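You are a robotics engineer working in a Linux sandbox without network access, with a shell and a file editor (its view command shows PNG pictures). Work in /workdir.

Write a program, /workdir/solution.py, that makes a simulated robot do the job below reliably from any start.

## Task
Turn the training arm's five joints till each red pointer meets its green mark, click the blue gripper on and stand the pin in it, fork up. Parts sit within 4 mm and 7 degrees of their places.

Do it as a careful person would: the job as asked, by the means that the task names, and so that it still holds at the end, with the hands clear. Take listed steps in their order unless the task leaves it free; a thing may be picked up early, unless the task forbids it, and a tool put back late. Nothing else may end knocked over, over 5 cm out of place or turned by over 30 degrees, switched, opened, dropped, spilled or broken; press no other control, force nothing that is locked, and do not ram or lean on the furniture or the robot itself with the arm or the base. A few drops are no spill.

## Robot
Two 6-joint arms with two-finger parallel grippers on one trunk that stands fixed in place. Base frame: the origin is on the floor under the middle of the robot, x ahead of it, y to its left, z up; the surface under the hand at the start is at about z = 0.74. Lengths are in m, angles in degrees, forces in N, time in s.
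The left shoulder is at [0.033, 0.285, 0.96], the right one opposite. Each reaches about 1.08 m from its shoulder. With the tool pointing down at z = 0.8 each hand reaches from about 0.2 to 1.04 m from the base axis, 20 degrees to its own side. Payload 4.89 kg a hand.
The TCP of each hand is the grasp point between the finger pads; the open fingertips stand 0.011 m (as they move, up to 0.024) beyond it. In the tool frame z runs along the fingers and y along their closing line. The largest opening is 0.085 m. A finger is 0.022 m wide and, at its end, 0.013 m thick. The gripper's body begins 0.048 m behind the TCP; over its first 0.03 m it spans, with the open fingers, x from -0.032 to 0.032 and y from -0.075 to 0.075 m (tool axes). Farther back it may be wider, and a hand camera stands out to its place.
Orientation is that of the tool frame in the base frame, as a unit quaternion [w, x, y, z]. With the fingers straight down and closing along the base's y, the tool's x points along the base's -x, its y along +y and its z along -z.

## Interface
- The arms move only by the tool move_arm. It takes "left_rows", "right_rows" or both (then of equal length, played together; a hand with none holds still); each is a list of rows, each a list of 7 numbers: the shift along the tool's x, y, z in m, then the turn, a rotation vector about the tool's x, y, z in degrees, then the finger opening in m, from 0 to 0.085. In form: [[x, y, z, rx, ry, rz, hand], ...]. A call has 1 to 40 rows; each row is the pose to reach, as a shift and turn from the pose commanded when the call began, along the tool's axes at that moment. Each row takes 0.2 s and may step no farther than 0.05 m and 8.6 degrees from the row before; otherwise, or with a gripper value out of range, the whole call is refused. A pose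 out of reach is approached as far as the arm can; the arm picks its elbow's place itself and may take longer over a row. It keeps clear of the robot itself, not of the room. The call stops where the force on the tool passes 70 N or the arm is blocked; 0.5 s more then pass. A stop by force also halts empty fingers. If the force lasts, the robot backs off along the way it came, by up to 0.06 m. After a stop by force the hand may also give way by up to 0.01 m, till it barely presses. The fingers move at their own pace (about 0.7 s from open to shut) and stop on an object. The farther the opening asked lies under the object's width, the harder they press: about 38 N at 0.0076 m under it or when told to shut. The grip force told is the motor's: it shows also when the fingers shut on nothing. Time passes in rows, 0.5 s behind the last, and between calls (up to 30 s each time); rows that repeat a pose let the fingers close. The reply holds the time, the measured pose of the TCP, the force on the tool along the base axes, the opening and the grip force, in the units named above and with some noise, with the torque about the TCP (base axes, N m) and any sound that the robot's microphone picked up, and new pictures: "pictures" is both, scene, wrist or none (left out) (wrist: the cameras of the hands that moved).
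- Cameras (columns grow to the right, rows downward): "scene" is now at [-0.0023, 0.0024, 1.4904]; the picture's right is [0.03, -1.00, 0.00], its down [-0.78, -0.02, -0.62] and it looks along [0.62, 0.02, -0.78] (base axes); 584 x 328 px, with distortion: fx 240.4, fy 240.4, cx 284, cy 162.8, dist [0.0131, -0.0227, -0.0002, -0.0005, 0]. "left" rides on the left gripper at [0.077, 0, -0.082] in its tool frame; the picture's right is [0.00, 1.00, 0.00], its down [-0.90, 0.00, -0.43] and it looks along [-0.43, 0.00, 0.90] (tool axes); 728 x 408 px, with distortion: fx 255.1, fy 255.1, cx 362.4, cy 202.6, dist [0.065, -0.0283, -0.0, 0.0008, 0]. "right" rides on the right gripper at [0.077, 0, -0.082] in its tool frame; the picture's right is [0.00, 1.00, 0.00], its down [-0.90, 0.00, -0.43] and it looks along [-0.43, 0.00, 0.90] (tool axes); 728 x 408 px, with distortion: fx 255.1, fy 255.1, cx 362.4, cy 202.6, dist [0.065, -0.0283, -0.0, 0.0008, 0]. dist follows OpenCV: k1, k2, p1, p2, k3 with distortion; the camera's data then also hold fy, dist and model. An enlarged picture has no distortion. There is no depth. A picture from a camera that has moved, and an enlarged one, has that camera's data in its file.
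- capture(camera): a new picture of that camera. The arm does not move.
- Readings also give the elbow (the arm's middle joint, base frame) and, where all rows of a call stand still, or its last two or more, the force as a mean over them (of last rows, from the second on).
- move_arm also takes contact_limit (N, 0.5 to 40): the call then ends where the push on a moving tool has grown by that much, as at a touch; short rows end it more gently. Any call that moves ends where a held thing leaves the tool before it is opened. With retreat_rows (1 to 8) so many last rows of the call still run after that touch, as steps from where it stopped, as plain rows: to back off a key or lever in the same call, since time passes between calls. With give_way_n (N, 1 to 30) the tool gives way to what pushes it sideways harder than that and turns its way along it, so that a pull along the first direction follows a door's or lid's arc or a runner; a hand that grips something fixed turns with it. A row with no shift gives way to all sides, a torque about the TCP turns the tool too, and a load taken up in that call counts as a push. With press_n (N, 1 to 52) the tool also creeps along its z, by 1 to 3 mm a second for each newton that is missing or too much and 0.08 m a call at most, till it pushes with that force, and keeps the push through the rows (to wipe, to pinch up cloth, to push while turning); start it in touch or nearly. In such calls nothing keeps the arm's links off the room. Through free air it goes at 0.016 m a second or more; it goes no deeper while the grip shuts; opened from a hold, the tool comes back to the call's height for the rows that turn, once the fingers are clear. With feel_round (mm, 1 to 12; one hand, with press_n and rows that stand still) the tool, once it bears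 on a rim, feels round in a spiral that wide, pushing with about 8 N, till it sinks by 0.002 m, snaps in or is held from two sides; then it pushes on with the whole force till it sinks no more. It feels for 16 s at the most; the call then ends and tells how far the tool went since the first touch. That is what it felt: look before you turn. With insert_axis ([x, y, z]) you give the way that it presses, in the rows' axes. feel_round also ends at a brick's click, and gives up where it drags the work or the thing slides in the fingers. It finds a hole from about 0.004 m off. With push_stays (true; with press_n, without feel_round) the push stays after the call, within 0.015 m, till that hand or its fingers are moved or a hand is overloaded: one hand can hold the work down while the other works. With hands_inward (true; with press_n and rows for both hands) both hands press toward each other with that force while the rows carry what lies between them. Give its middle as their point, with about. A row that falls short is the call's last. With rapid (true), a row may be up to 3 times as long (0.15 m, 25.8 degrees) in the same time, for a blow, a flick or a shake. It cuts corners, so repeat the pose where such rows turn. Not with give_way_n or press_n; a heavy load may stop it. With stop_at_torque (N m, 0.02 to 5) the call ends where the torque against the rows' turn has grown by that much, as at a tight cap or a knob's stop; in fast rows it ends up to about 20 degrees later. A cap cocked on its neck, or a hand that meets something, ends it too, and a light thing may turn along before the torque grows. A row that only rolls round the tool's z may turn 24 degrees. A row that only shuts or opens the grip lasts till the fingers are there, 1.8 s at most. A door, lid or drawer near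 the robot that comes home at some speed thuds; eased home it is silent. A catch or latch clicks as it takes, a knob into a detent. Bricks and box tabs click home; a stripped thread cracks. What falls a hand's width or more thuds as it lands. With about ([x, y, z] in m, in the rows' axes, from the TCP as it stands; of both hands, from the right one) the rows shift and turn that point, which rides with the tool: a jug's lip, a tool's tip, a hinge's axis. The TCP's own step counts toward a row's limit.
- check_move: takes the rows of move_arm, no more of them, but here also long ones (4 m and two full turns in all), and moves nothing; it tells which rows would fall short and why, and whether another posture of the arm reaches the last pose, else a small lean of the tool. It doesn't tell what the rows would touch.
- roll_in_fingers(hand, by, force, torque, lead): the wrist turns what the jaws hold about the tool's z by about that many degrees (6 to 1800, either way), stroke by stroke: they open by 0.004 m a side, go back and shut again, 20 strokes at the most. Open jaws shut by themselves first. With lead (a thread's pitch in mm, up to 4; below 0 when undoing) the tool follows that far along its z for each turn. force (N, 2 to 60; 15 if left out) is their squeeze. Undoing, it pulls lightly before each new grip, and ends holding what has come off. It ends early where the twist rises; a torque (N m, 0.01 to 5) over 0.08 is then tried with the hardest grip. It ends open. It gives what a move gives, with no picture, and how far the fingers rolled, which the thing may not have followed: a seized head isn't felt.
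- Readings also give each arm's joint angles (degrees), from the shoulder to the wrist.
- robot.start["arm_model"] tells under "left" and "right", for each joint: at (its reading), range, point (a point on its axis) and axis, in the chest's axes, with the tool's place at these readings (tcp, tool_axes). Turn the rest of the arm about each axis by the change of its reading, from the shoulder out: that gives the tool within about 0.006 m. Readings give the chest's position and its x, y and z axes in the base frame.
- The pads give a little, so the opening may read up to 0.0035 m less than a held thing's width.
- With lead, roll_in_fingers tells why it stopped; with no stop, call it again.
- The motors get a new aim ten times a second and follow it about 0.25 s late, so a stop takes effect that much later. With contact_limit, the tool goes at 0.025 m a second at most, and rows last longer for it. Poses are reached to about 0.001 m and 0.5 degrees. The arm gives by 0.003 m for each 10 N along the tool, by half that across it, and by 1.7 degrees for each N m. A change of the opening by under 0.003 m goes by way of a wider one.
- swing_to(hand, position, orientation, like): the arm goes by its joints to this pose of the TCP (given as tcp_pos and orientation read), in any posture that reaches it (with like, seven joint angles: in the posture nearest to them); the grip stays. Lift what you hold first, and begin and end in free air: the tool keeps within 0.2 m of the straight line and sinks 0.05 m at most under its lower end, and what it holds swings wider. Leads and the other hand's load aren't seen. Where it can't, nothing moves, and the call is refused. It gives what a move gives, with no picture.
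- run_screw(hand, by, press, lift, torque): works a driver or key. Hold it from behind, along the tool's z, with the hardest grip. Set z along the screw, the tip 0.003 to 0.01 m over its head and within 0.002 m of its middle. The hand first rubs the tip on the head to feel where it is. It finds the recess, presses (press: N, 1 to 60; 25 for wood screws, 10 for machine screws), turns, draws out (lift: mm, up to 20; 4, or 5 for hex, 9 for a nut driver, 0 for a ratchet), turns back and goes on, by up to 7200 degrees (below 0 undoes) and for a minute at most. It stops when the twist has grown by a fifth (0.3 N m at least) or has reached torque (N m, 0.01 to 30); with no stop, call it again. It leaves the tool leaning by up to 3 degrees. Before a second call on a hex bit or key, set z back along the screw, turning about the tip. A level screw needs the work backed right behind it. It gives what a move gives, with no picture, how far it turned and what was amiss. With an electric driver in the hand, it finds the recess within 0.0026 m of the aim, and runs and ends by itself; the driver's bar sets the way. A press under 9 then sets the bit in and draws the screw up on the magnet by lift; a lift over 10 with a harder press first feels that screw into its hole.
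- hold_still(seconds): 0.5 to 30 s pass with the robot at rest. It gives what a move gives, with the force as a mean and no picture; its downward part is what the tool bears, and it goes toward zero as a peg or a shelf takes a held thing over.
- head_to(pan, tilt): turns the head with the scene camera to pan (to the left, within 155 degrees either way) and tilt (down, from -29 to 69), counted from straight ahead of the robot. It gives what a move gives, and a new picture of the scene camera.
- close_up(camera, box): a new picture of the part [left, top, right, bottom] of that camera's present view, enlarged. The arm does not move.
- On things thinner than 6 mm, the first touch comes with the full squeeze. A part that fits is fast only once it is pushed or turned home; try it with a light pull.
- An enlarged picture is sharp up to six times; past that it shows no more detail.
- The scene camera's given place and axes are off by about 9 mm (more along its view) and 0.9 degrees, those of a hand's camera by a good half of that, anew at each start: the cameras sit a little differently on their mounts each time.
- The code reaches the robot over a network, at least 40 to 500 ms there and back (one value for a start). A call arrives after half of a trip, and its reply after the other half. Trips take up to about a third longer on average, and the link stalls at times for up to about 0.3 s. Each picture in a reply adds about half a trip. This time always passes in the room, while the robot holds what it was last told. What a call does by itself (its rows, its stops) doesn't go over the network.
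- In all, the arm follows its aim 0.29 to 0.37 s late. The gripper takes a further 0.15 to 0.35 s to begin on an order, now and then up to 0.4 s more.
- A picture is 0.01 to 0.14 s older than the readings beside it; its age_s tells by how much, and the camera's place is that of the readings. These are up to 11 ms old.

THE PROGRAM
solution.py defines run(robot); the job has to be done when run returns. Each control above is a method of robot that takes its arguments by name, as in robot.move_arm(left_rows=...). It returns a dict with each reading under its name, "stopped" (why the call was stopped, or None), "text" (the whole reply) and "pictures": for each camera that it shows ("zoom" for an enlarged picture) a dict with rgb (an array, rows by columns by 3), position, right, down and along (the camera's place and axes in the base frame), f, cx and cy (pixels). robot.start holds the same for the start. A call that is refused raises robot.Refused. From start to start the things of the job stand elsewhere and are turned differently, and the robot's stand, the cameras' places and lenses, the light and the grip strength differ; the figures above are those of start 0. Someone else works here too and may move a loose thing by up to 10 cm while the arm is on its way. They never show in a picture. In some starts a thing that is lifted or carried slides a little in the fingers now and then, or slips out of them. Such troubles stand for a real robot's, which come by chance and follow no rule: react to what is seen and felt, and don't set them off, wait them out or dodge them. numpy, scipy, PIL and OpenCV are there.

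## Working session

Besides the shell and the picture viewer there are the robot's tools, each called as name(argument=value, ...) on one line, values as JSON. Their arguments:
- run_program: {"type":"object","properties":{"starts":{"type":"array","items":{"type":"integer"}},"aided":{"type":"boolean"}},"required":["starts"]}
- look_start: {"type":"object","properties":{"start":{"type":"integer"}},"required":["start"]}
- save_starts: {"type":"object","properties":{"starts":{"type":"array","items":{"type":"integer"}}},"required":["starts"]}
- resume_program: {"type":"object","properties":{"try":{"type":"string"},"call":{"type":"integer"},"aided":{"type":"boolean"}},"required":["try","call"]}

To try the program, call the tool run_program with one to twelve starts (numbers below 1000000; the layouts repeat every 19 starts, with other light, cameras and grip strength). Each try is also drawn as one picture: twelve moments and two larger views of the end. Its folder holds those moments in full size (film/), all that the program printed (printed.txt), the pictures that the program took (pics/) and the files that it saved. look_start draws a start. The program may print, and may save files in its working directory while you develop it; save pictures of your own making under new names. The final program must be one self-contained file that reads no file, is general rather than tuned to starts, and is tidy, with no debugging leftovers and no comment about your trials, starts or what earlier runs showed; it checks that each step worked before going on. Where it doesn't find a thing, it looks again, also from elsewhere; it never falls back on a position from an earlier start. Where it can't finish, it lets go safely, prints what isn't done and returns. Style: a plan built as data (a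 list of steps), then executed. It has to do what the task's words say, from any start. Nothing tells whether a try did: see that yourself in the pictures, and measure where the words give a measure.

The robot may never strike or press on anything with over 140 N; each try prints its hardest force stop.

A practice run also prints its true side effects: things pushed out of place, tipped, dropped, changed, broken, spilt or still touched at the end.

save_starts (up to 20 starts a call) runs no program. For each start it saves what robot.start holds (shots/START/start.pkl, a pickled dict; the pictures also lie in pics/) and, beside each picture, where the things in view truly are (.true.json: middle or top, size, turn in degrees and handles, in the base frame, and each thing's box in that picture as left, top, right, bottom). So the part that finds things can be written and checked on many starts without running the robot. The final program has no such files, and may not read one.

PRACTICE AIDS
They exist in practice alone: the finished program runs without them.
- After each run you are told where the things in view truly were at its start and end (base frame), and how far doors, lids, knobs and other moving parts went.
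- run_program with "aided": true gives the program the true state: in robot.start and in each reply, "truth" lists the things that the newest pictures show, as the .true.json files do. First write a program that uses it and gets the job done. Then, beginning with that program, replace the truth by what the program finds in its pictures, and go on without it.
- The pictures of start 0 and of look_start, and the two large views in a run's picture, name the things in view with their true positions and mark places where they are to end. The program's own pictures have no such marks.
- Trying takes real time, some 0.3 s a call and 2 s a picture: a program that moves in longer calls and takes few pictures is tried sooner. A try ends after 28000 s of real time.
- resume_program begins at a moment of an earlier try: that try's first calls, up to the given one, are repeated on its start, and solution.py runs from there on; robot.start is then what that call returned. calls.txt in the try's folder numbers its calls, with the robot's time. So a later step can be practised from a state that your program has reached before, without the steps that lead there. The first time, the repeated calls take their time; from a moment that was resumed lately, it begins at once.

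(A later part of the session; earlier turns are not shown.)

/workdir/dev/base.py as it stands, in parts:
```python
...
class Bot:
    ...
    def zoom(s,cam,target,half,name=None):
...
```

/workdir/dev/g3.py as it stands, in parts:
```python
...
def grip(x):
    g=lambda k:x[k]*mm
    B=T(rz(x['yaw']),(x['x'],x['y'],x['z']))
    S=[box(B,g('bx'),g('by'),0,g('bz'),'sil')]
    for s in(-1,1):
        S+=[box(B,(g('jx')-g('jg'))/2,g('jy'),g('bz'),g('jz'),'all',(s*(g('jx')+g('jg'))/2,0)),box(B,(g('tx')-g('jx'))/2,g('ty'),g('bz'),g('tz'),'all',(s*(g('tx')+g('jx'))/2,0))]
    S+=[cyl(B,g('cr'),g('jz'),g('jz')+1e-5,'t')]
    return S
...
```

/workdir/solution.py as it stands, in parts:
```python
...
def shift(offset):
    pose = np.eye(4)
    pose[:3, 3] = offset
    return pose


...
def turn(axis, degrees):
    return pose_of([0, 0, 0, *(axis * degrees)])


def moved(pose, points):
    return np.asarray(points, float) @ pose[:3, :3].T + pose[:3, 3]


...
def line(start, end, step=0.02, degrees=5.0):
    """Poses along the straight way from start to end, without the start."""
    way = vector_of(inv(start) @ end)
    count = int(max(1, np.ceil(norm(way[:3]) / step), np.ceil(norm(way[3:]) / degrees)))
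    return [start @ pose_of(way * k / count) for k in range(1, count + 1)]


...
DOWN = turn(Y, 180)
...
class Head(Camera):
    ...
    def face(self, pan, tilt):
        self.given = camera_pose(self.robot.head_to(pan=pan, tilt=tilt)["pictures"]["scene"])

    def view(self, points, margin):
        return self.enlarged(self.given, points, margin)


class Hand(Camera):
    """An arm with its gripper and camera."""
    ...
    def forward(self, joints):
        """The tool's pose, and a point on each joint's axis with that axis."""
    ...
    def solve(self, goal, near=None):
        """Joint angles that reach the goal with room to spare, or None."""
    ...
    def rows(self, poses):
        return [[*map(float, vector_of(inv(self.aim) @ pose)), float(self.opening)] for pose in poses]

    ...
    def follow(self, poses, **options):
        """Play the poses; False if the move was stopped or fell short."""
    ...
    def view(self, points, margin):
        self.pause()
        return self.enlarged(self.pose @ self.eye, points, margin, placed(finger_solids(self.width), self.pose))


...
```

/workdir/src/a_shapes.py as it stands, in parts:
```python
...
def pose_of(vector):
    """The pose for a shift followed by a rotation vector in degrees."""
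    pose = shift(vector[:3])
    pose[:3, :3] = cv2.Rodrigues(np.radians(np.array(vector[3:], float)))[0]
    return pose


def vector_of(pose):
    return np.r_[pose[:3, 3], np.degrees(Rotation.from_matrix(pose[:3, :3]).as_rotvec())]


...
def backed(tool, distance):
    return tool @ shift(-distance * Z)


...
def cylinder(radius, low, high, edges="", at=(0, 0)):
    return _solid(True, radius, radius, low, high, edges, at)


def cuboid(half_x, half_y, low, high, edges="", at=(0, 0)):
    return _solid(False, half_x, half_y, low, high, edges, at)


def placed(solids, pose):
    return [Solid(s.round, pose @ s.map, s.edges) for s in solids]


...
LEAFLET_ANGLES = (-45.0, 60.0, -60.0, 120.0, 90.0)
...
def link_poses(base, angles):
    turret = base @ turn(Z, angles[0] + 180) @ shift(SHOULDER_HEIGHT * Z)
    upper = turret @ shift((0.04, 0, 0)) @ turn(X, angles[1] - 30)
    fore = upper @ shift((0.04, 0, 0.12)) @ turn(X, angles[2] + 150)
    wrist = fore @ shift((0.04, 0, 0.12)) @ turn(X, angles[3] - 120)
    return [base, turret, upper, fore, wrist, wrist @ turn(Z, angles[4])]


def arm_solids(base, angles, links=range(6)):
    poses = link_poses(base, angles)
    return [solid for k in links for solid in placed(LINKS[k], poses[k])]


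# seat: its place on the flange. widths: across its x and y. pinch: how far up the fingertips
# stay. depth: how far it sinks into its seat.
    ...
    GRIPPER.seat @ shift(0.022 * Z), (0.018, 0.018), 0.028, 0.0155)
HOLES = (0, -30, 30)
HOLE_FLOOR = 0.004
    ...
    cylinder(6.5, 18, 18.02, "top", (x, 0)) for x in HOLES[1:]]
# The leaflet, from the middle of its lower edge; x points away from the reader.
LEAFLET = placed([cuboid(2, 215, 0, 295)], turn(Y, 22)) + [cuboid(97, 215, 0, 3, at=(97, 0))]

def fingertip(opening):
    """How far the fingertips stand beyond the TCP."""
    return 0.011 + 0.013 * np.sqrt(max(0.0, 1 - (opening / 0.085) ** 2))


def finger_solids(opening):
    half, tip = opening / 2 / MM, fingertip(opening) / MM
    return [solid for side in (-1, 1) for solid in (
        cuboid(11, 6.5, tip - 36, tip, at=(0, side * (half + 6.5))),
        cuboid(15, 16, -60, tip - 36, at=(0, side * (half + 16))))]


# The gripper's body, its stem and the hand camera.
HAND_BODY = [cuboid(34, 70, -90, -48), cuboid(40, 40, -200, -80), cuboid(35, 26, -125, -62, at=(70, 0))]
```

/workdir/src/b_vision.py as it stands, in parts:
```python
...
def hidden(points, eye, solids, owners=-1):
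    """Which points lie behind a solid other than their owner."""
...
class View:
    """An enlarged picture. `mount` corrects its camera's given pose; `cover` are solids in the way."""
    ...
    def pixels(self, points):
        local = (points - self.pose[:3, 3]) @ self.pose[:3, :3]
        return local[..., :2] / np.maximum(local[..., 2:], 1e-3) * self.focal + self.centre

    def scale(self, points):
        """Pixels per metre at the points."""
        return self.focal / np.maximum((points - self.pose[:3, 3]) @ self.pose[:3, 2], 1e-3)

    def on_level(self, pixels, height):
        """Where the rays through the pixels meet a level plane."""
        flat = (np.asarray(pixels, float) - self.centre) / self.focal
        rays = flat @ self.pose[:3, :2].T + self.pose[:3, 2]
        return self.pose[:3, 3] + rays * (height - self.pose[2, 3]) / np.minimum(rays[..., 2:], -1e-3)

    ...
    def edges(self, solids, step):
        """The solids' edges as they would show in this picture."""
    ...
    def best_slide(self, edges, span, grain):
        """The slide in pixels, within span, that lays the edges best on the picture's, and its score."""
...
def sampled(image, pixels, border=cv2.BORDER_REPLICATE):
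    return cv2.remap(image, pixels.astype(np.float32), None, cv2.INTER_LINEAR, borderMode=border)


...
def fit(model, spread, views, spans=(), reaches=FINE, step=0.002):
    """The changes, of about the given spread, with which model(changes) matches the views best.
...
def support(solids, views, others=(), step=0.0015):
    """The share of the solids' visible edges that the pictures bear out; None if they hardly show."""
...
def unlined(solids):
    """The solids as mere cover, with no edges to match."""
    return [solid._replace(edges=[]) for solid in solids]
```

View /tmp/m2.png

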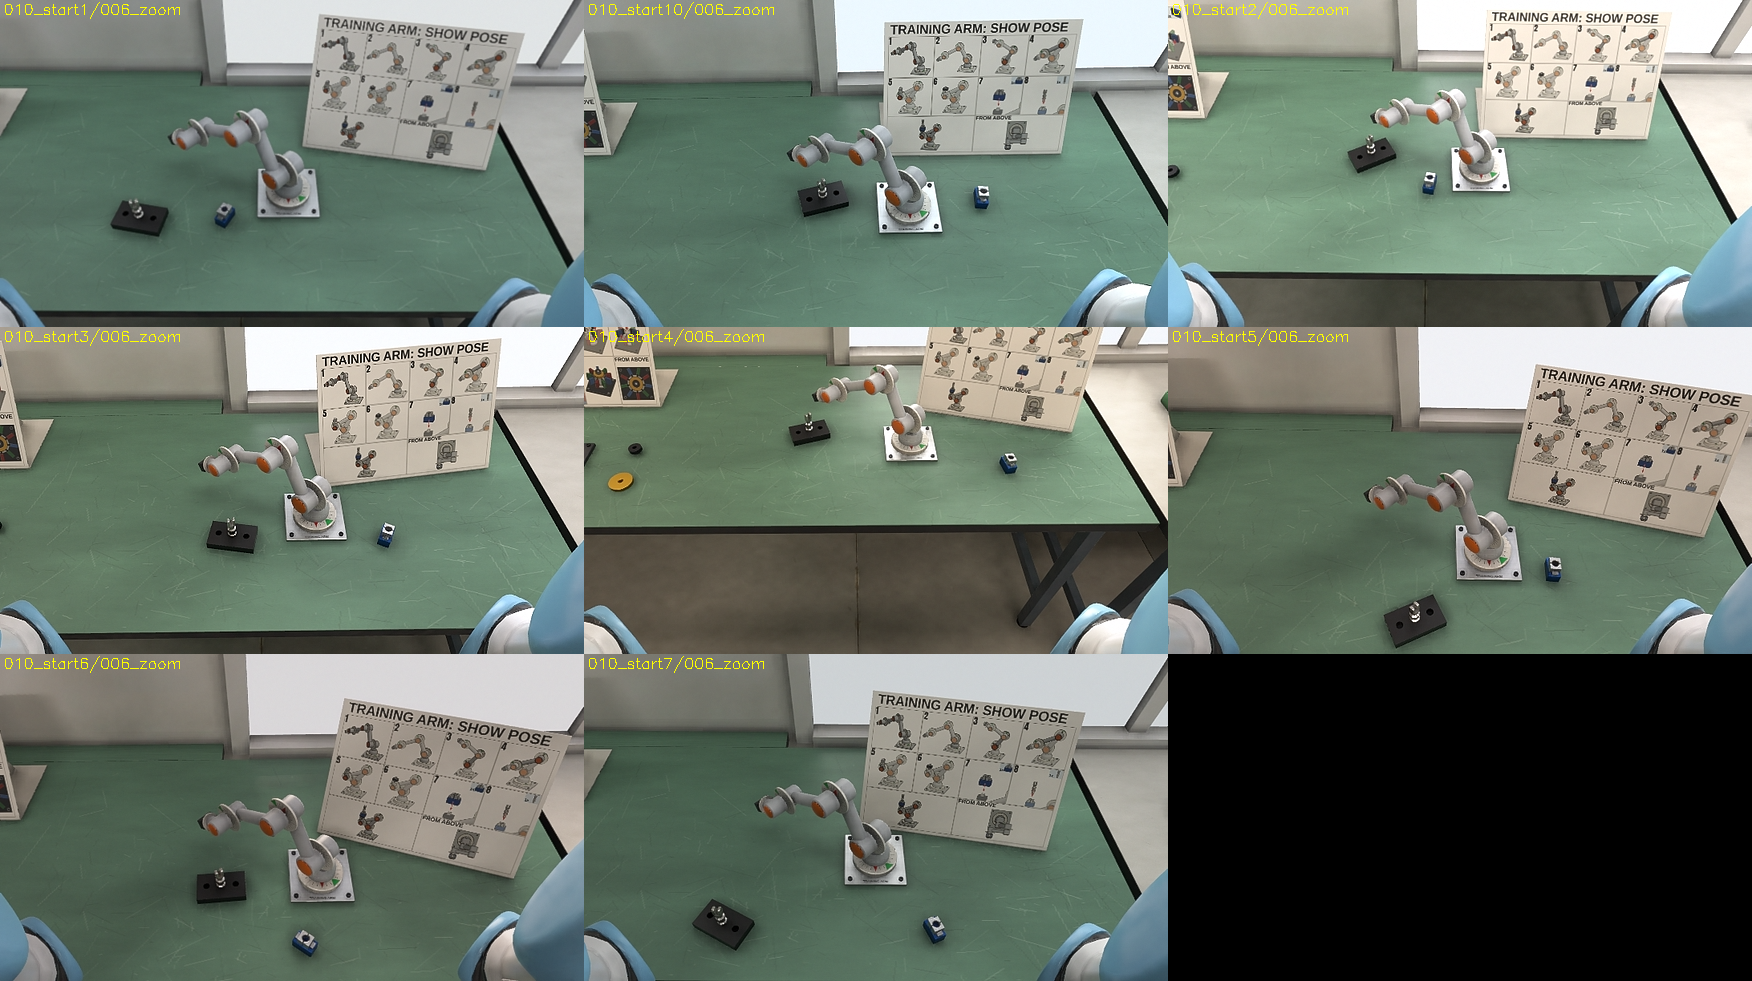

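```bash
cd /workdir; cat runs/010_start8/calls.txt; head -3 runs/010_start8/printed.txt; cat > dev/e7.py <<'E'

import pickle
def run(robot):
    H=[Hand(robot,n) for n in('left','right')]; head=Head(robot)
    h=H[1]; print(h.range.tolist())
    L=H[0]; up=L.pose.copy(); up[2,3]=1.12; L.follow(line(L.aim,up,0.04)+line(up,L.home,0.04))
    r=robot.check_move(right_rows=h.rows([shift((0.5,-0.2,1.0))@DOWN])); print({k:v for k,v in r.items() if k!='truth'})
    for x in(0.2,0.28,0.36):
      for lean in(0,30,60):
        P=shift((x,-0.1,0.9))@turn(Y,-lean)@DOWN
        q=h.solve(P)
        print(x,lean,None if q is None else q.round(),robot.check_move(right_rows=h.rows(line(h.aim,P,0.1,20)))['text'][:260])
    out=[]
    for yaw,lean in((0,-40),(90,0),(90,45)):
        P=shift((0.55,-0.2,1.12))@turn(Z,yaw)@turn(Y,lean)@DOWN
        h.opening=0.04; print(h.follow(line(h.aim,P,0.03)))
        head.face(-20,30)
        v=head.view([moved(P,[0,0,0]),moved(P,[0,0,-0.2])],0.06); v.flows={}
        out.append((v.rgb,v.focal,v.centre,v.given,h.pose,h.width,h.forward(h.joints)[1]))
    pickle.dump(out,open('hand.pkl','wb'))
E
cat src/*.py dev/e7.py > solution.py
```

```text
1 1.4 s move_arm
2 3.8 s move_arm
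3 5.0 s head_to
4 5.3 s close_up
5 5.5 s close_up
6 5.7 s capture
[0.3584 0.5516 1.1685] [-48.1 -26.5 106.2  79.9  89.9 -48.1]
[ 0.3589 -0.5475  1.17  ] [-47.7 -26.6 106.   79.4  89.8 -47.7]
Traceback (most recent call last):
```

run_program(starts=[0], aided=true)

```text
start 0: the program ran to its end; ended at 19 s after 20 calls; force stops 0; side effects: none; picture: runs/011_start0/film.png
truly, at the start (base frame, m): sample clevis pin middle [0.475, 0.222, 0.778], turned -94.0 degrees; blue gripper middle [0.587, -0.254, 0.759], turned -133.0 degrees; training arm forearm middle [0.677, 0.128, 0.908], turned to -60.0 degrees (shut -60.0, open 0.0); training arm wrist middle [0.69, 0.196, 0.875], turned to 120.0 degrees (shut 120.0, open 0.0); training arm upper link middle [0.647, 0.041, 0.888], turned to 60.0 degrees (shut 60.0, open 0.0); training arm flange middle [0.717, 0.222, 0.854], turned to 90.0 degrees (shut 90.0, open 0.0); black pin block middle [0.475, 0.222, 0.749], turned -118.0 degrees; leaflet middle [0.872, -0.298, 0.873], turned -79.0 degrees; training arm turret middle [0.654, -0.009, 0.807], turned to -45.0 degrees (shut -45.0, open 0.0)
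truly, at the end (base frame, m): sample clevis pin middle [0.475, 0.222, 0.778], turned -94.0 degrees; blue gripper middle [0.587, -0.254, 0.759], turned -133.0 degrees; training arm upper link middle [0.647, 0.041, 0.888], turned to 60.0 degrees (shut 60.0, open 0.0); training arm turret middle [0.654, -0.009, 0.807], turned to -45.0 degrees (shut -45.0, open 0.0); training arm forearm middle [0.677, 0.128, 0.908], turned to -60.0 degrees (shut -60.0, open 0.0); leaflet middle [0.872, -0.298, 0.873], turned -79.0 degrees
truly, parts that move: training arm forearm turns from -60 (shut) to 0 (open) degrees: -60 at the start, -60 to -60 on the way, -60 at the end; training arm wrist turns from 120 (shut) to 0 (open) degrees: 120 at the start, 120 to 120 on the way, 120 at the end; training arm upper link turns from 60 (shut) to 0 (open) degrees: 60 at the start, 60 to 60 on the way, 60 at the end; training arm flange turns from 90 (shut) to 0 (open) degrees: 90 at the start, 90 to 90 on the way, 90 at the end; training arm turret turns from -45 (shut) to 0 (open) degrees: -45 at the start, -45 to -45 on the way, -45 at the end
[[-170.0, 170.0], [-95.0, 112.0], [2.0, 164.0], [-66.0, 273.0], [-170.0, 170.0], [-175.0, 175.0]]
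{'stopped': None, 'text': 'every row is in reach', 'every row is in reach': '', 'pictures': {}}
0.2 0 [ 44. -13. 139. 126.  90.  44.] every row is in reach
0.2 30 None every row is in reach
0.2 60 None every row is in reach
0.28 0 [ 35.  -6. 134. 128.  90.  35.] every row is in reach
0.28 30 None every row is in reach
0.28 60 None every row is in reach
0.36 0 [ 29.   1. 127. 128.  90.  29.] every row is in reach
0.36 30 [ 39.   2. 141. 168. 109.  35.] every row is in reach
0.36 60 None every row is in reach
True
True
True
```

```bash
cd /workdir; cat > dev/lib.py <<'E'
import glob,json,pickle,sys
exec(''.join(open(f).read() for f in sorted(glob.glob('/workdir/src/*.py'))))
def load(path):
    p=json.load(open(path.replace('.png','.json'))); p['rgb']=cv2.imread(path)[...,::-1].copy(); return p
def asview(rgb,f,c,given,mount=np.zeros(6)):
    return View(dict(rgb=rgb,f=f,cx=c[0]+.5,cy=c[1]+.5,position=given[:3,3],right=given[:3,0],down=given[:3,1],along=given[:3,2]),mount)
def draw(view,solids,step=0.002,col=(0,255,255),im=None,k=1,all_edges=False):
    if im is None: im=cv2.resize(view.rgb[...,::-1],None,fx=k,fy=k,interpolation=cv2.INTER_CUBIC)
    if all_edges: solids=[s._replace(edges=['side','top','foot']) for s in solids]
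    e=view.edges(solids,step)
    for p in e.pixel: cv2.circle(im,tuple(int(round(v*16)) for v in (p+.5)*k-.5),10,col,-1,cv2.LINE_AA,4)
    return im
def sheet(out,ims,cols,scale=1.0):
    H=max(i.shape[0] for i in ims);W=max(i.shape[1] for i in ims)
    ims=[cv2.copyMakeBorder(i,0,H-i.shape[0],0,W-i.shape[1],cv2.BORDER_CONSTANT) for i in ims]
    while len(ims)%cols: ims.append(np.zeros_like(ims[0]))
    m=np.vstack([np.hstack(ims[i:i+cols]) for i in range(0,len(ims),cols)])
    if scale!=1: m=cv2.resize(m,None,fx=scale,fy=scale,interpolation=cv2.INTER_AREA)
    cv2.imwrite(out,m)
def truth(start):
    out={}
    for c in('left','right','scene'):
        for k in json.load(open(f'/workdir/shots/{start%19}/pics/000_{c}.true.json'))['things']: out[k['name']]=k
    return out
E
python3 - <<'E'
exec(open('dev/lib.py').read())
ims=[]
for rgb,f,c,g,pose,w,pts in pickle.load(open('runs/011_start0/hand.pkl','rb')):
    v=asview(rgb,f,c,g); ims.append(draw(v,placed(finger_solids(w)+HAND_BODY,pose),0.003,all_edges=True))
ims.append(cv2.resize(cv2.imread(sorted(glob.glob('runs/011_start0/film/*'))[-1]),(584,327)))
sheet('/tmp/m3.png',ims,2)
E
ls runs/011_start0/film
```

```text
00_0s.png
01_0s.png
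02_7s.png
03_7s.png
04_8s.png
05_8s.png
06_15s.png
07_15s.png
08_19s.png
09_19s.png
10_19s.png
11_19s.png
```

View /tmp/m3.png

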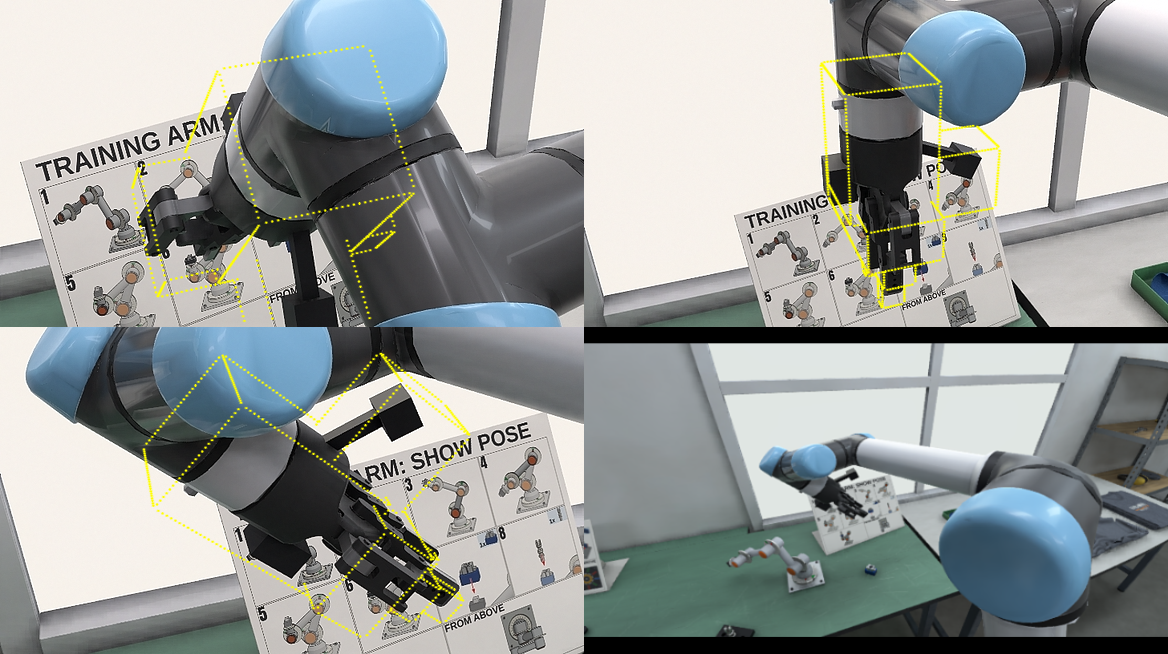

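```bash
cd /workdir; python3 - <<'E'
exec(open('dev/lib.py').read())
np.set_printoptions(precision=2,suppress=True,linewidth=200)
ims=[]
for s in(0,1,2,3,4,5,6,7,8,10):
    f=sorted(glob.glob(f'runs/010_start{s}/pics/*zoom.png'))[-1]
    v=View(load(f),np.zeros(6)); t=truth(s)
    hsv=cv2.cvtColor(cv2.GaussianBlur(v.rgb,(0,0),0.8).astype(np.float32)/255,cv2.COLOR_RGB2HSV)
    H,S,V=cv2.split(hsv)
    def patch(p,r):
        u=v.pixels(np.array(p)).astype(int); return hsv[max(0,u[1]-r):u[1]+r,u[0]-r:u[0]+r].reshape(-1,3)
    g=patch(t['blue gripper']['centre'],18); gb=g[(g[:,0]>195)&(g[:,0]<250)&(g[:,1]>0.45)]
    b=patch(t['black pin block']['centre'],30); bb=b[b[:,2]<np.percentile(b[:,2],20)]
    o=patch(t['training arm upper link']['centre'],50); oo=o[(o[:,0]<40)&(o[:,1]>0.5)]
    tb=b[b[:,2]>np.percentile(b[:,2],60)]
    print(s,'blue',len(gb),np.median(gb,0),'block',np.median(bb,0),'orange',len(oo),np.median(oo,0),'table',np.median(tb,0))
for s in range(19):
  out=[]
  for c in('left','right'):
    im=cv2.imread(f'shots/{s}/pics/000_{c}.png')[...,::-1]
    hsv=cv2.cvtColor(cv2.GaussianBlur(im,(0,0),0.8).astype(np.float32)/255,cv2.COLOR_RGB2HSV).reshape(-1,3)
    g=hsv[(hsv[:,0]>90)&(hsv[:,0]<185)&(hsv[:,1]>0.15)]; out.append(np.percentile(g,[5,50,95],axis=0).T.ravel())
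  print(s,*out)
E
```

```text
0 blue 145 [210.     0.74   0.24] block [210.     0.06   0.15] orange 158 [22.09  0.73  0.45] table [149.03   0.23   0.49]
1 blue 133 [210.7    0.68   0.22] block [180.     0.06   0.13] orange 188 [22.2   0.73  0.38] table [147.69   0.25   0.42]
2 blue 65 [210.     0.71   0.28] block [50.    0.06  0.18] orange 207 [21.77  0.75  0.59] table [132.     0.22   0.59]
3 blue 92 [210.65   0.72   0.24] block [40.    0.07  0.14] orange 246 [22.53  0.78  0.44] table [127.83   0.2    0.43]
4 blue 108 [208.92   0.73   0.21] block [48.    0.15  0.17] orange 216 [21.43  0.76  0.58] table [113.57   0.2    0.51]
5 blue 122 [210.64   0.63   0.22] block [30.    0.09  0.16] orange 278 [21.47  0.78  0.46] table [122.86   0.18   0.42]
6 blue 139 [212.86   0.66   0.24] block [30.    0.09  0.1 ] orange 250 [21.82  0.77  0.42] table [129.47   0.2    0.35]
7 blue 160 [209.14   0.67   0.2 ] block [90.    0.06  0.12] orange 207 [23.33  0.75  0.34] table [135.79   0.22   0.35]Traceback (most recent call last):
  File "<stdin>", line 12, in <module>
KeyError: 'black pin block'
```

```bash
cd /workdir; python3 - <<'E'
exec(open('dev/lib.py').read())
np.set_printoptions(precision=2,suppress=True,linewidth=200)
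A=[]
for s in range(19):
  for c in('left','right','scene'):
    im=cv2.imread(f'shots/{s}/pics/000_{c}.png')[...,::-1]
    hsv=cv2.cvtColor(cv2.GaussianBlur(im,(0,0),0.8).astype(np.float32)/255,cv2.COLOR_RGB2HSV).reshape(-1,3)
    g=hsv[(hsv[:,0]>80)&(hsv[:,0]<190)&(hsv[:,1]>0.12)&(hsv[:,2]>0.2)]; A.append(np.percentile(g,[5,50,95],axis=0).T.ravel())
A=np.array(A); print(A.min(0)); print(A.max(0))
for s in range(19):
    t=truth(s); f=lambda n:(np.array(t[n]['centre'][:2]),t[n]['yaw']) if n in t else None
    print(s,np.array(t['training arm turret']['pivot'][:2]) if 'training arm turret' in t else None,f('blue gripper'),f('sample clevis pin'),f('leaflet'))
E
```

```text
[85.38 91.03 96.    0.14  0.17  0.19  0.27  0.33  0.4 ]
[158.67 161.43 164.12   0.26   0.28   0.35   0.62   0.73   0.81]
0 [ 0.66 -0.01] (array([ 0.59, -0.25]), -133.0) (array([0.47, 0.22]), -94.0) (array([ 0.87, -0.3 ]), -79.0)
1 [ 0.56 -0.06] (array([0.49, 0.07]), -29.0) (array([0.48, 0.25]), -77.0) (array([ 0.75, -0.32]), -100.0)
2 [ 0.6  -0.11] (array([0.56, 0.01]), -12.0) (array([0.64, 0.14]), -37.0) (array([ 0.81, -0.33]), -90.0)
3 [ 0.56 -0.11] (array([ 0.49, -0.26]), 154.0) (array([0.5 , 0.07]), -75.0) (array([ 0.76, -0.33]), -82.0)
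4 [ 0.81 -0.16] (array([ 0.72, -0.39]), 9.0) (array([0.84, 0.1 ]), -48.0) (array([ 0.99, -0.42]), -104.0)
5 [ 0.46 -0.11] (array([ 0.41, -0.24]), -4.0) (array([0.3 , 0.03]), -40.0) (array([ 0.64, -0.39]), -103.0)
6 [ 0.46 -0.11] (array([ 0.3 , -0.07]), 54.0) (array([0.42, 0.1 ]), -61.0) (array([ 0.6 , -0.34]), -108.0)
7 [ 0.51 -0.06] (array([ 0.34, -0.17]), 23.0) (array([0.35, 0.24]), -93.0) (array([ 0.66, -0.25]), -100.0)
8 [ 0.81 -0.16] (array([ 0.71, -0.32]), -41.0) (array([0.88, 0.13]), -60.0) None
9 [ 0.66 -0.01] (array([ 0.54, -0.2 ]), 86.0) (array([0.71, 0.16]), -101.0) (array([ 0.83, -0.28]), -108.0)
10 [ 0.51 -0.11] (array([ 0.52, -0.27]), 174.0) (array([0.53, 0.07]), -50.0) (array([ 0.75, -0.28]), -90.0)
11 [ 0.51 -0.06] (array([ 0.4 , -0.27]), 147.0) (array([0.48, 0.2 ]), -67.0) (array([ 0.68, -0.33]), -93.0)
12 [ 0.56 -0.11] (array([ 0.52, -0.31]), 55.0) (array([0.63, 0.04]), -80.0) (array([ 0.74, -0.27]), -107.0)
13 [ 0.56 -0.06] (array([ 0.45, -0.16]), -91.0) (array([0.44, 0.22]), -53.0) (array([ 0.77, -0.25]), -92.0)
14 [ 0.6  -0.01] (array([ 0.52, -0.14]), 4.0) (array([0.63, 0.2 ]), -89.0) (array([ 0.83, -0.29]), -95.0)
15 [ 0.56 -0.16] (array([ 0.37, -0.15]), -69.0) (array([0.47, 0.02]), -68.0) (array([ 0.8, -0.4]), -88.0)
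16 [ 0.56 -0.06] (array([ 0.37, -0.14]), 110.0) (array([0.57, 0.21]), -42.0) (array([ 0.73, -0.22]), -111.0)
17 [ 0.51 -0.06] (array([ 0.43, -0.28]), -52.0) (array([0.57, 0.24]), -47.0) (array([ 0.64, -0.29]), -106.0)
18 [ 0.56 -0.11] (array([ 0.52, -0.23]), 125.0) (array([0.51, 0.16]), -93.0) (array([ 0.8, -0.3]), -92.0)
```

```bash
cd /workdir; python3 - <<'E'
import re
s=open('src/a_shapes.py').read()
a=s.index('# seat: its place on the flange.'); b=s.index('HOLES = (0')
s=s[:a]+'''# How a thing is gripped: its widths across x and y (0 where it is not), the height above which
# the fingertips stay, and the leans of the tool from its z.
Grip = namedtuple("Grip", "widths pinch leans")
FOREARM_GRIP = Grip((0.024, 0), 0.050, (-120, -105, -90, -75, -60, 60, 75, 90, 105, 120))
FLANGE_GRIP = Grip((0.020, 0.033), 0.042, range(-90, 91, 15))

# seat: its place on the flange. depth: how far it sinks into that. rests: the ways it can lie on
# a table, the usual one first.
Part = namedtuple("Part", "name solids seat depth grip rests")

GRIPPER = Part(
    "blue gripper",
    [cuboid(20.7, 12.2, 0, 21.8, "outline"), cuboid(12.25, 10.3, 21.8, 37.3, "side top"),
     cuboid(3.3, 5.8, 21.8, 27.6, "side top", (15.5, 0)),
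     cuboid(3.3, 5.8, 21.8, 27.6, "side top", (-15.5, 0)), cylinder(7.8, 37.3, 37.32, "top")],
    shift(0.058 * Z) @ turn(Z, 90), 0.010, Grip((0.042, 0.025), 0.005, range(-75, 76, 15)),
    [np.eye(4), pose_of([0, 0.015, 0.0122, 90, 0, 0]), pose_of([-0.015, 0, 0.0207, 0, 90, 0]),
     pose_of([0, 0, 0.0373, 180, 0, 0])])
PIN = Part(
    "pin",
    [cylinder(6, 1, 16.5, "side foot"), cylinder(9, 16.9, 20.7, "side top foot"),
     cylinder(6.6, 23, 28, "side"), cylinder(8.8, 30.3, 37.7, "side top foot"),
     cylinder(5.5, 40, 47, "side"), cylinder(8.7, 48.5, 52, "side foot"),
     cuboid(2, 5.5, 52, 67.8, "outline", (5.5, 0)), cuboid(2, 5.5, 52, 67.8, "outline", (-5.5, 0))],
    GRIPPER.seat @ shift(0.022 * Z), 0.0155, Grip((0.018, 0.018), 0.028, range(-60, 61, 15)),
    [np.eye(4)] + [pose_of([-0.034, 0, 0.009, 0, 90, 0]) @ turn(Z, roll) for roll in (0, 45, 90, 135)])
'''+s[b:]
a=s.index('# The leaflet, from the middle'); b=s.index('def fingertip')
s=s[:a]+'\n\n'+s[b:]
a=s.index("# The gripper's body, its stem")
s=s[:a]+'''# The gripper's body, its stem, the hand camera and the plug opposite.
HAND_BODY = [cuboid(32, 75, -90, -48), cuboid(42, 42, -200, -80), cuboid(36, 22, -125, -70, at=(72, 0)),
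             cuboid(16, 20, -122, -80, at=(-52, 0))]


def grasps(grip, bite=0.014):
    """Tool poses in the frame of the gripped thing, each with the width between the fingers."""
    for yaw, lean in product((0, 90, 180, 270), grip.leans):
        width = grip.widths[yaw % 180 == 0]
        if width:
            height = grip.pinch + np.abs(turn(Y, lean)[2, [2, 0]]) @ (bite, 0.011)
            tool = shift(height * Z) @ turn(Z, yaw) @ turn(Y, lean) @ DOWN
            yield backed(tool, fingertip(width) - bite), width
'''
open('src/a_shapes.py','w').write(s)
E
mv src/c_hand.py src/d_hand.py
cat > src/c_find.py <<'E'
# ---------------------------------------------------------------- finding things

def colour_mask(view, colour):
    rgb = cv2.GaussianBlur(view.rgb, (0, 0), 0.8).astype(np.float32) / 255
    hue, saturation, value = cv2.split(cv2.cvtColor(rgb, cv2.COLOR_RGB2HSV))
    bench = (2 * rgb[..., 1] > 1.09 * (rgb[..., 0] + rgb[..., 2])) & (hue > 60) & (hue < 190)
    if colour == "black":
        return ~bench & (saturation < 0.35) & (value < 0.62 * np.median(value[bench] if bench.any() else value))
    return {"orange": (hue > 10) & (hue < 34) & (saturation > 0.5),
            "blue": (hue > 195) & (hue < 245) & (saturation > 0.45),
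            "bench": bench, "other": ~bench}[colour]


def spots(view, colour, height, least, most):
    """Where patches of that colour and about that size lie, if they are at that height."""
    mask = cv2.morphologyEx(colour_mask(view, colour).astype(np.uint8), cv2.MORPH_CLOSE, np.ones((3, 3)))
    _, _, stats, centres = cv2.connectedComponentsWithStats(mask)
    places = view.on_level(centres[1:], height)
    sizes = np.sqrt(stats[1:, cv2.CC_STAT_AREA]) / view.scale(places)
    return places[(sizes > least) & (sizes < most)]


def likeliest(view, solids, poses, span, others=()):
    """The poses, each slid on its level by up to span to suit the picture, the best first."""
    rated = []
    for pose in poses:
        edges = view.edges(placed(solids, pose) + unlined(others), span / 8)
        slide, score = view.best_slide(edges, span, span / 12)
        foot = pose[:3, 3]
        rated.append((score, shift(view.on_level(view.pixels(foot) + slide, foot[2]) - foot) @ pose))
    return [pose for score, pose in sorted(rated, key=lambda pair: -pair[0]) if score > 0]


def fitted(solids, pose, views, spread, others=(), frame=None, **options):
    """The pose that suits the views best. The spread applies along and about the frame's axes."""
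    frame = shift(pose[:3, 3]) if frame is None else frame

    def changed(changes):
        return frame @ pose_of(changes) @ inv(frame) @ pose

    return changed(fit(lambda changes: placed(solids, changed(changes)) + unlined(others), spread, views,
                       step=0.001, **options))


ON_LEVEL = (0.004, 0.004, 0, 0, 0, 6)
SURE = 0.6


def best_match(view, solids, poses, span, others=(), tries=3):
    """The pose near one of the given that the picture bears out best, and how well."""
    matches = [(None, 0.0)]
    for pose in likeliest(view, solids, poses, span, others)[:tries]:
        pose = fitted(solids, pose, [view], ON_LEVEL, others)
        matches.append((pose, support(placed(solids, pose), [view], others) or 0.0))
    return max(matches, key=lambda match: match[1])


def turned_about(place, rest=np.eye(4), whole=360):
    return [shift(place) @ turn(Z, yaw) @ rest for yaw in range(0, whole, 12)]


def arm_guesses(view, table):
    """Poses of the training arm's base, taking each orange patch for its shoulder's cap."""
    cap = moved(link_poses(np.eye(4), LEAFLET_ANGLES)[2], (0.02, 0, 0))
    return [shift(spot) @ turn(Z, yaw) @ shift(-cap)
            for spot in spots(view, "orange", table + cap[2], 0.015, 0.05) for yaw in range(-36, 37, 12)]


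def tall_things(view, table, known):
    """Points on upright walls over the feet of the tall things round the bench, such as leaflets."""
    bench = colour_mask(view, "bench")
    below, above = bench[8:] & bench[7:-1], ~bench[6:-2] & ~bench[:-8]
    rows, columns = np.nonzero((below & above)[:, ::4])
    feet = view.on_level(np.c_[4 * columns, rows + 6], table)
    feet = feet[~hidden(view.on_level(np.c_[4 * columns, rows + 1], table), view.pose[:3, 3], known)]
    rises = view.pixels(feet[:, None] + np.outer(np.arange(0.01, 0.15, 0.01), Z))
    feet = feet[sampled(bench.astype(np.float32), rises).mean(1) < 0.1] if len(feet) else feet
    return (feet[:, None] + np.outer(np.arange(0, 0.3, 0.015), Z)).reshape(-1, 3)


E
cat > dev/t3.py <<'E'
exec(open('dev/lib.py').read())
import time
np.set_printoptions(precision=4,suppress=True,linewidth=200)
ims=[]
for s in(0,1,2,3,4,5,6,7,8,10):
    f=sorted(glob.glob(f'runs/010_start{s}/pics/*zoom.png'))[-1]
    v=View(load(f),np.zeros(6)); t=truth(s); t0=time.time()
    A=arm_solids(np.eye(4),LEAFLET_ANGLES)
    g=arm_guesses(v,0.74); base=likeliest(v,A,g,0.025)[0]
    base=fitted(A,base,[v],(0.01,0.01,0,0,0,6),reaches=(0.008,0.005,0.003,0.002))
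    print(s,len(g),vector_of(base),t['training arm turret']['pivot'],support(placed(A,base),[v]),round(time.time()-t0,1))
    print('   blue',spots(v,'blue',0.755,0.012,0.06)[:,:2].tolist().__repr__()[:0],spots(v,'blue',0.755,0.012,0.06)[:,:2].ravel(),'black',spots(v,'black',0.755,0.045,0.12)[:,:2].ravel())
    im=draw(v,placed(A,base),0.004)
    w=tall_things(v,0.74,placed(A,base))
    for p in v.pixels(w[(w[:,2]<0.745)|(w[:,2]>1.02)]): cv2.circle(im,tuple(map(int,p)),1,(0,0,255),-1)
    ims.append(im)
sheet('/tmp/m3.png',ims[:9],3)
E
python3 dev/t3.py
```

```text
0 14 [ 0.6605 -0.0116  0.74    0.      0.      0.2787] [0.655, -0.01, 0.762] 0.5342465753424658 0.7
   blue  [ 0.7923 -0.8026  0.5843 -0.2498  0.2538 -0.4813] black [0.4807 0.2145]
1 14 [ 0.5409 -0.0521  0.74    0.      0.     -0.1939] [0.555, -0.06, 0.762] 0.4931972789115646 0.6
   blue  [0.4657 0.0797] black [0.4698 0.2594]
2 21 [ 0.6094 -0.1116  0.74    0.      0.     -0.1562] [0.605, -0.11, 0.762] 0.6135752688172043 0.8
   blue  [0.543  0.0069] black [ 0.8534  0.6616  0.6807 -0.633   0.6487  0.142 ]
3 21 [ 0.5513 -0.1124  0.74    0.      0.      0.8701] [0.555, -0.11, 0.762] 0.6987222595830531 0.9
   blue  [ 0.4776 -0.2532] black [0.7735 0.6428 0.492  0.0643]
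4 21 [ 0.7856 -0.1587  0.74    0.      0.      0.722 ] [0.805, -0.16, 0.762] 0.6026845637583893 0.8
   blue  [ 0.6919 -0.3879] black [1.0162 0.7238 0.9916 0.6047 0.8208 0.101 ]
5 21 [ 0.4574 -0.1163  0.74    0.      0.     -1.4094] [0.455, -0.11, 0.762] 0.687458081824279 0.8
   blue  [ 0.4011 -0.2376] black [0.3057 0.0312]
6 14 [ 0.4679 -0.1189  0.74    0.      0.      0.8648] [0.455, -0.11, 0.762] 0.6278447121820616 0.7
   blue  [ 0.3047 -0.0733] black [0.4339 0.0852]
7 14 [ 0.508  -0.0581  0.74    0.      0.     -0.3877] [0.505, -0.06, 0.762] 0.7067209775967414 0.9
   blue  [ 0.3339 -0.1594] black [0.3523 0.2359]
8 21 [ 0.794  -0.1389  0.74    0.      0.      2.2476] [0.805, -0.16, 0.762] 0.5778523489932886 1.3
   blue  [ 1.0983 -0.4747  0.9522 -0.9003  0.6869 -0.2887  0.2615 -0.3473] black [1.0107 0.6285 1.0169 0.7408 0.8569 0.1456]
10 14 [ 0.5032 -0.1275  0.74    0.      0.      0.4399] [0.505, -0.11, 0.762] 0.5495314591700133 1.0
   blue  [ 0.8475 -0.4066  0.5099 -0.285 ] black [0.7297 0.6323 0.5221 0.0523]
```

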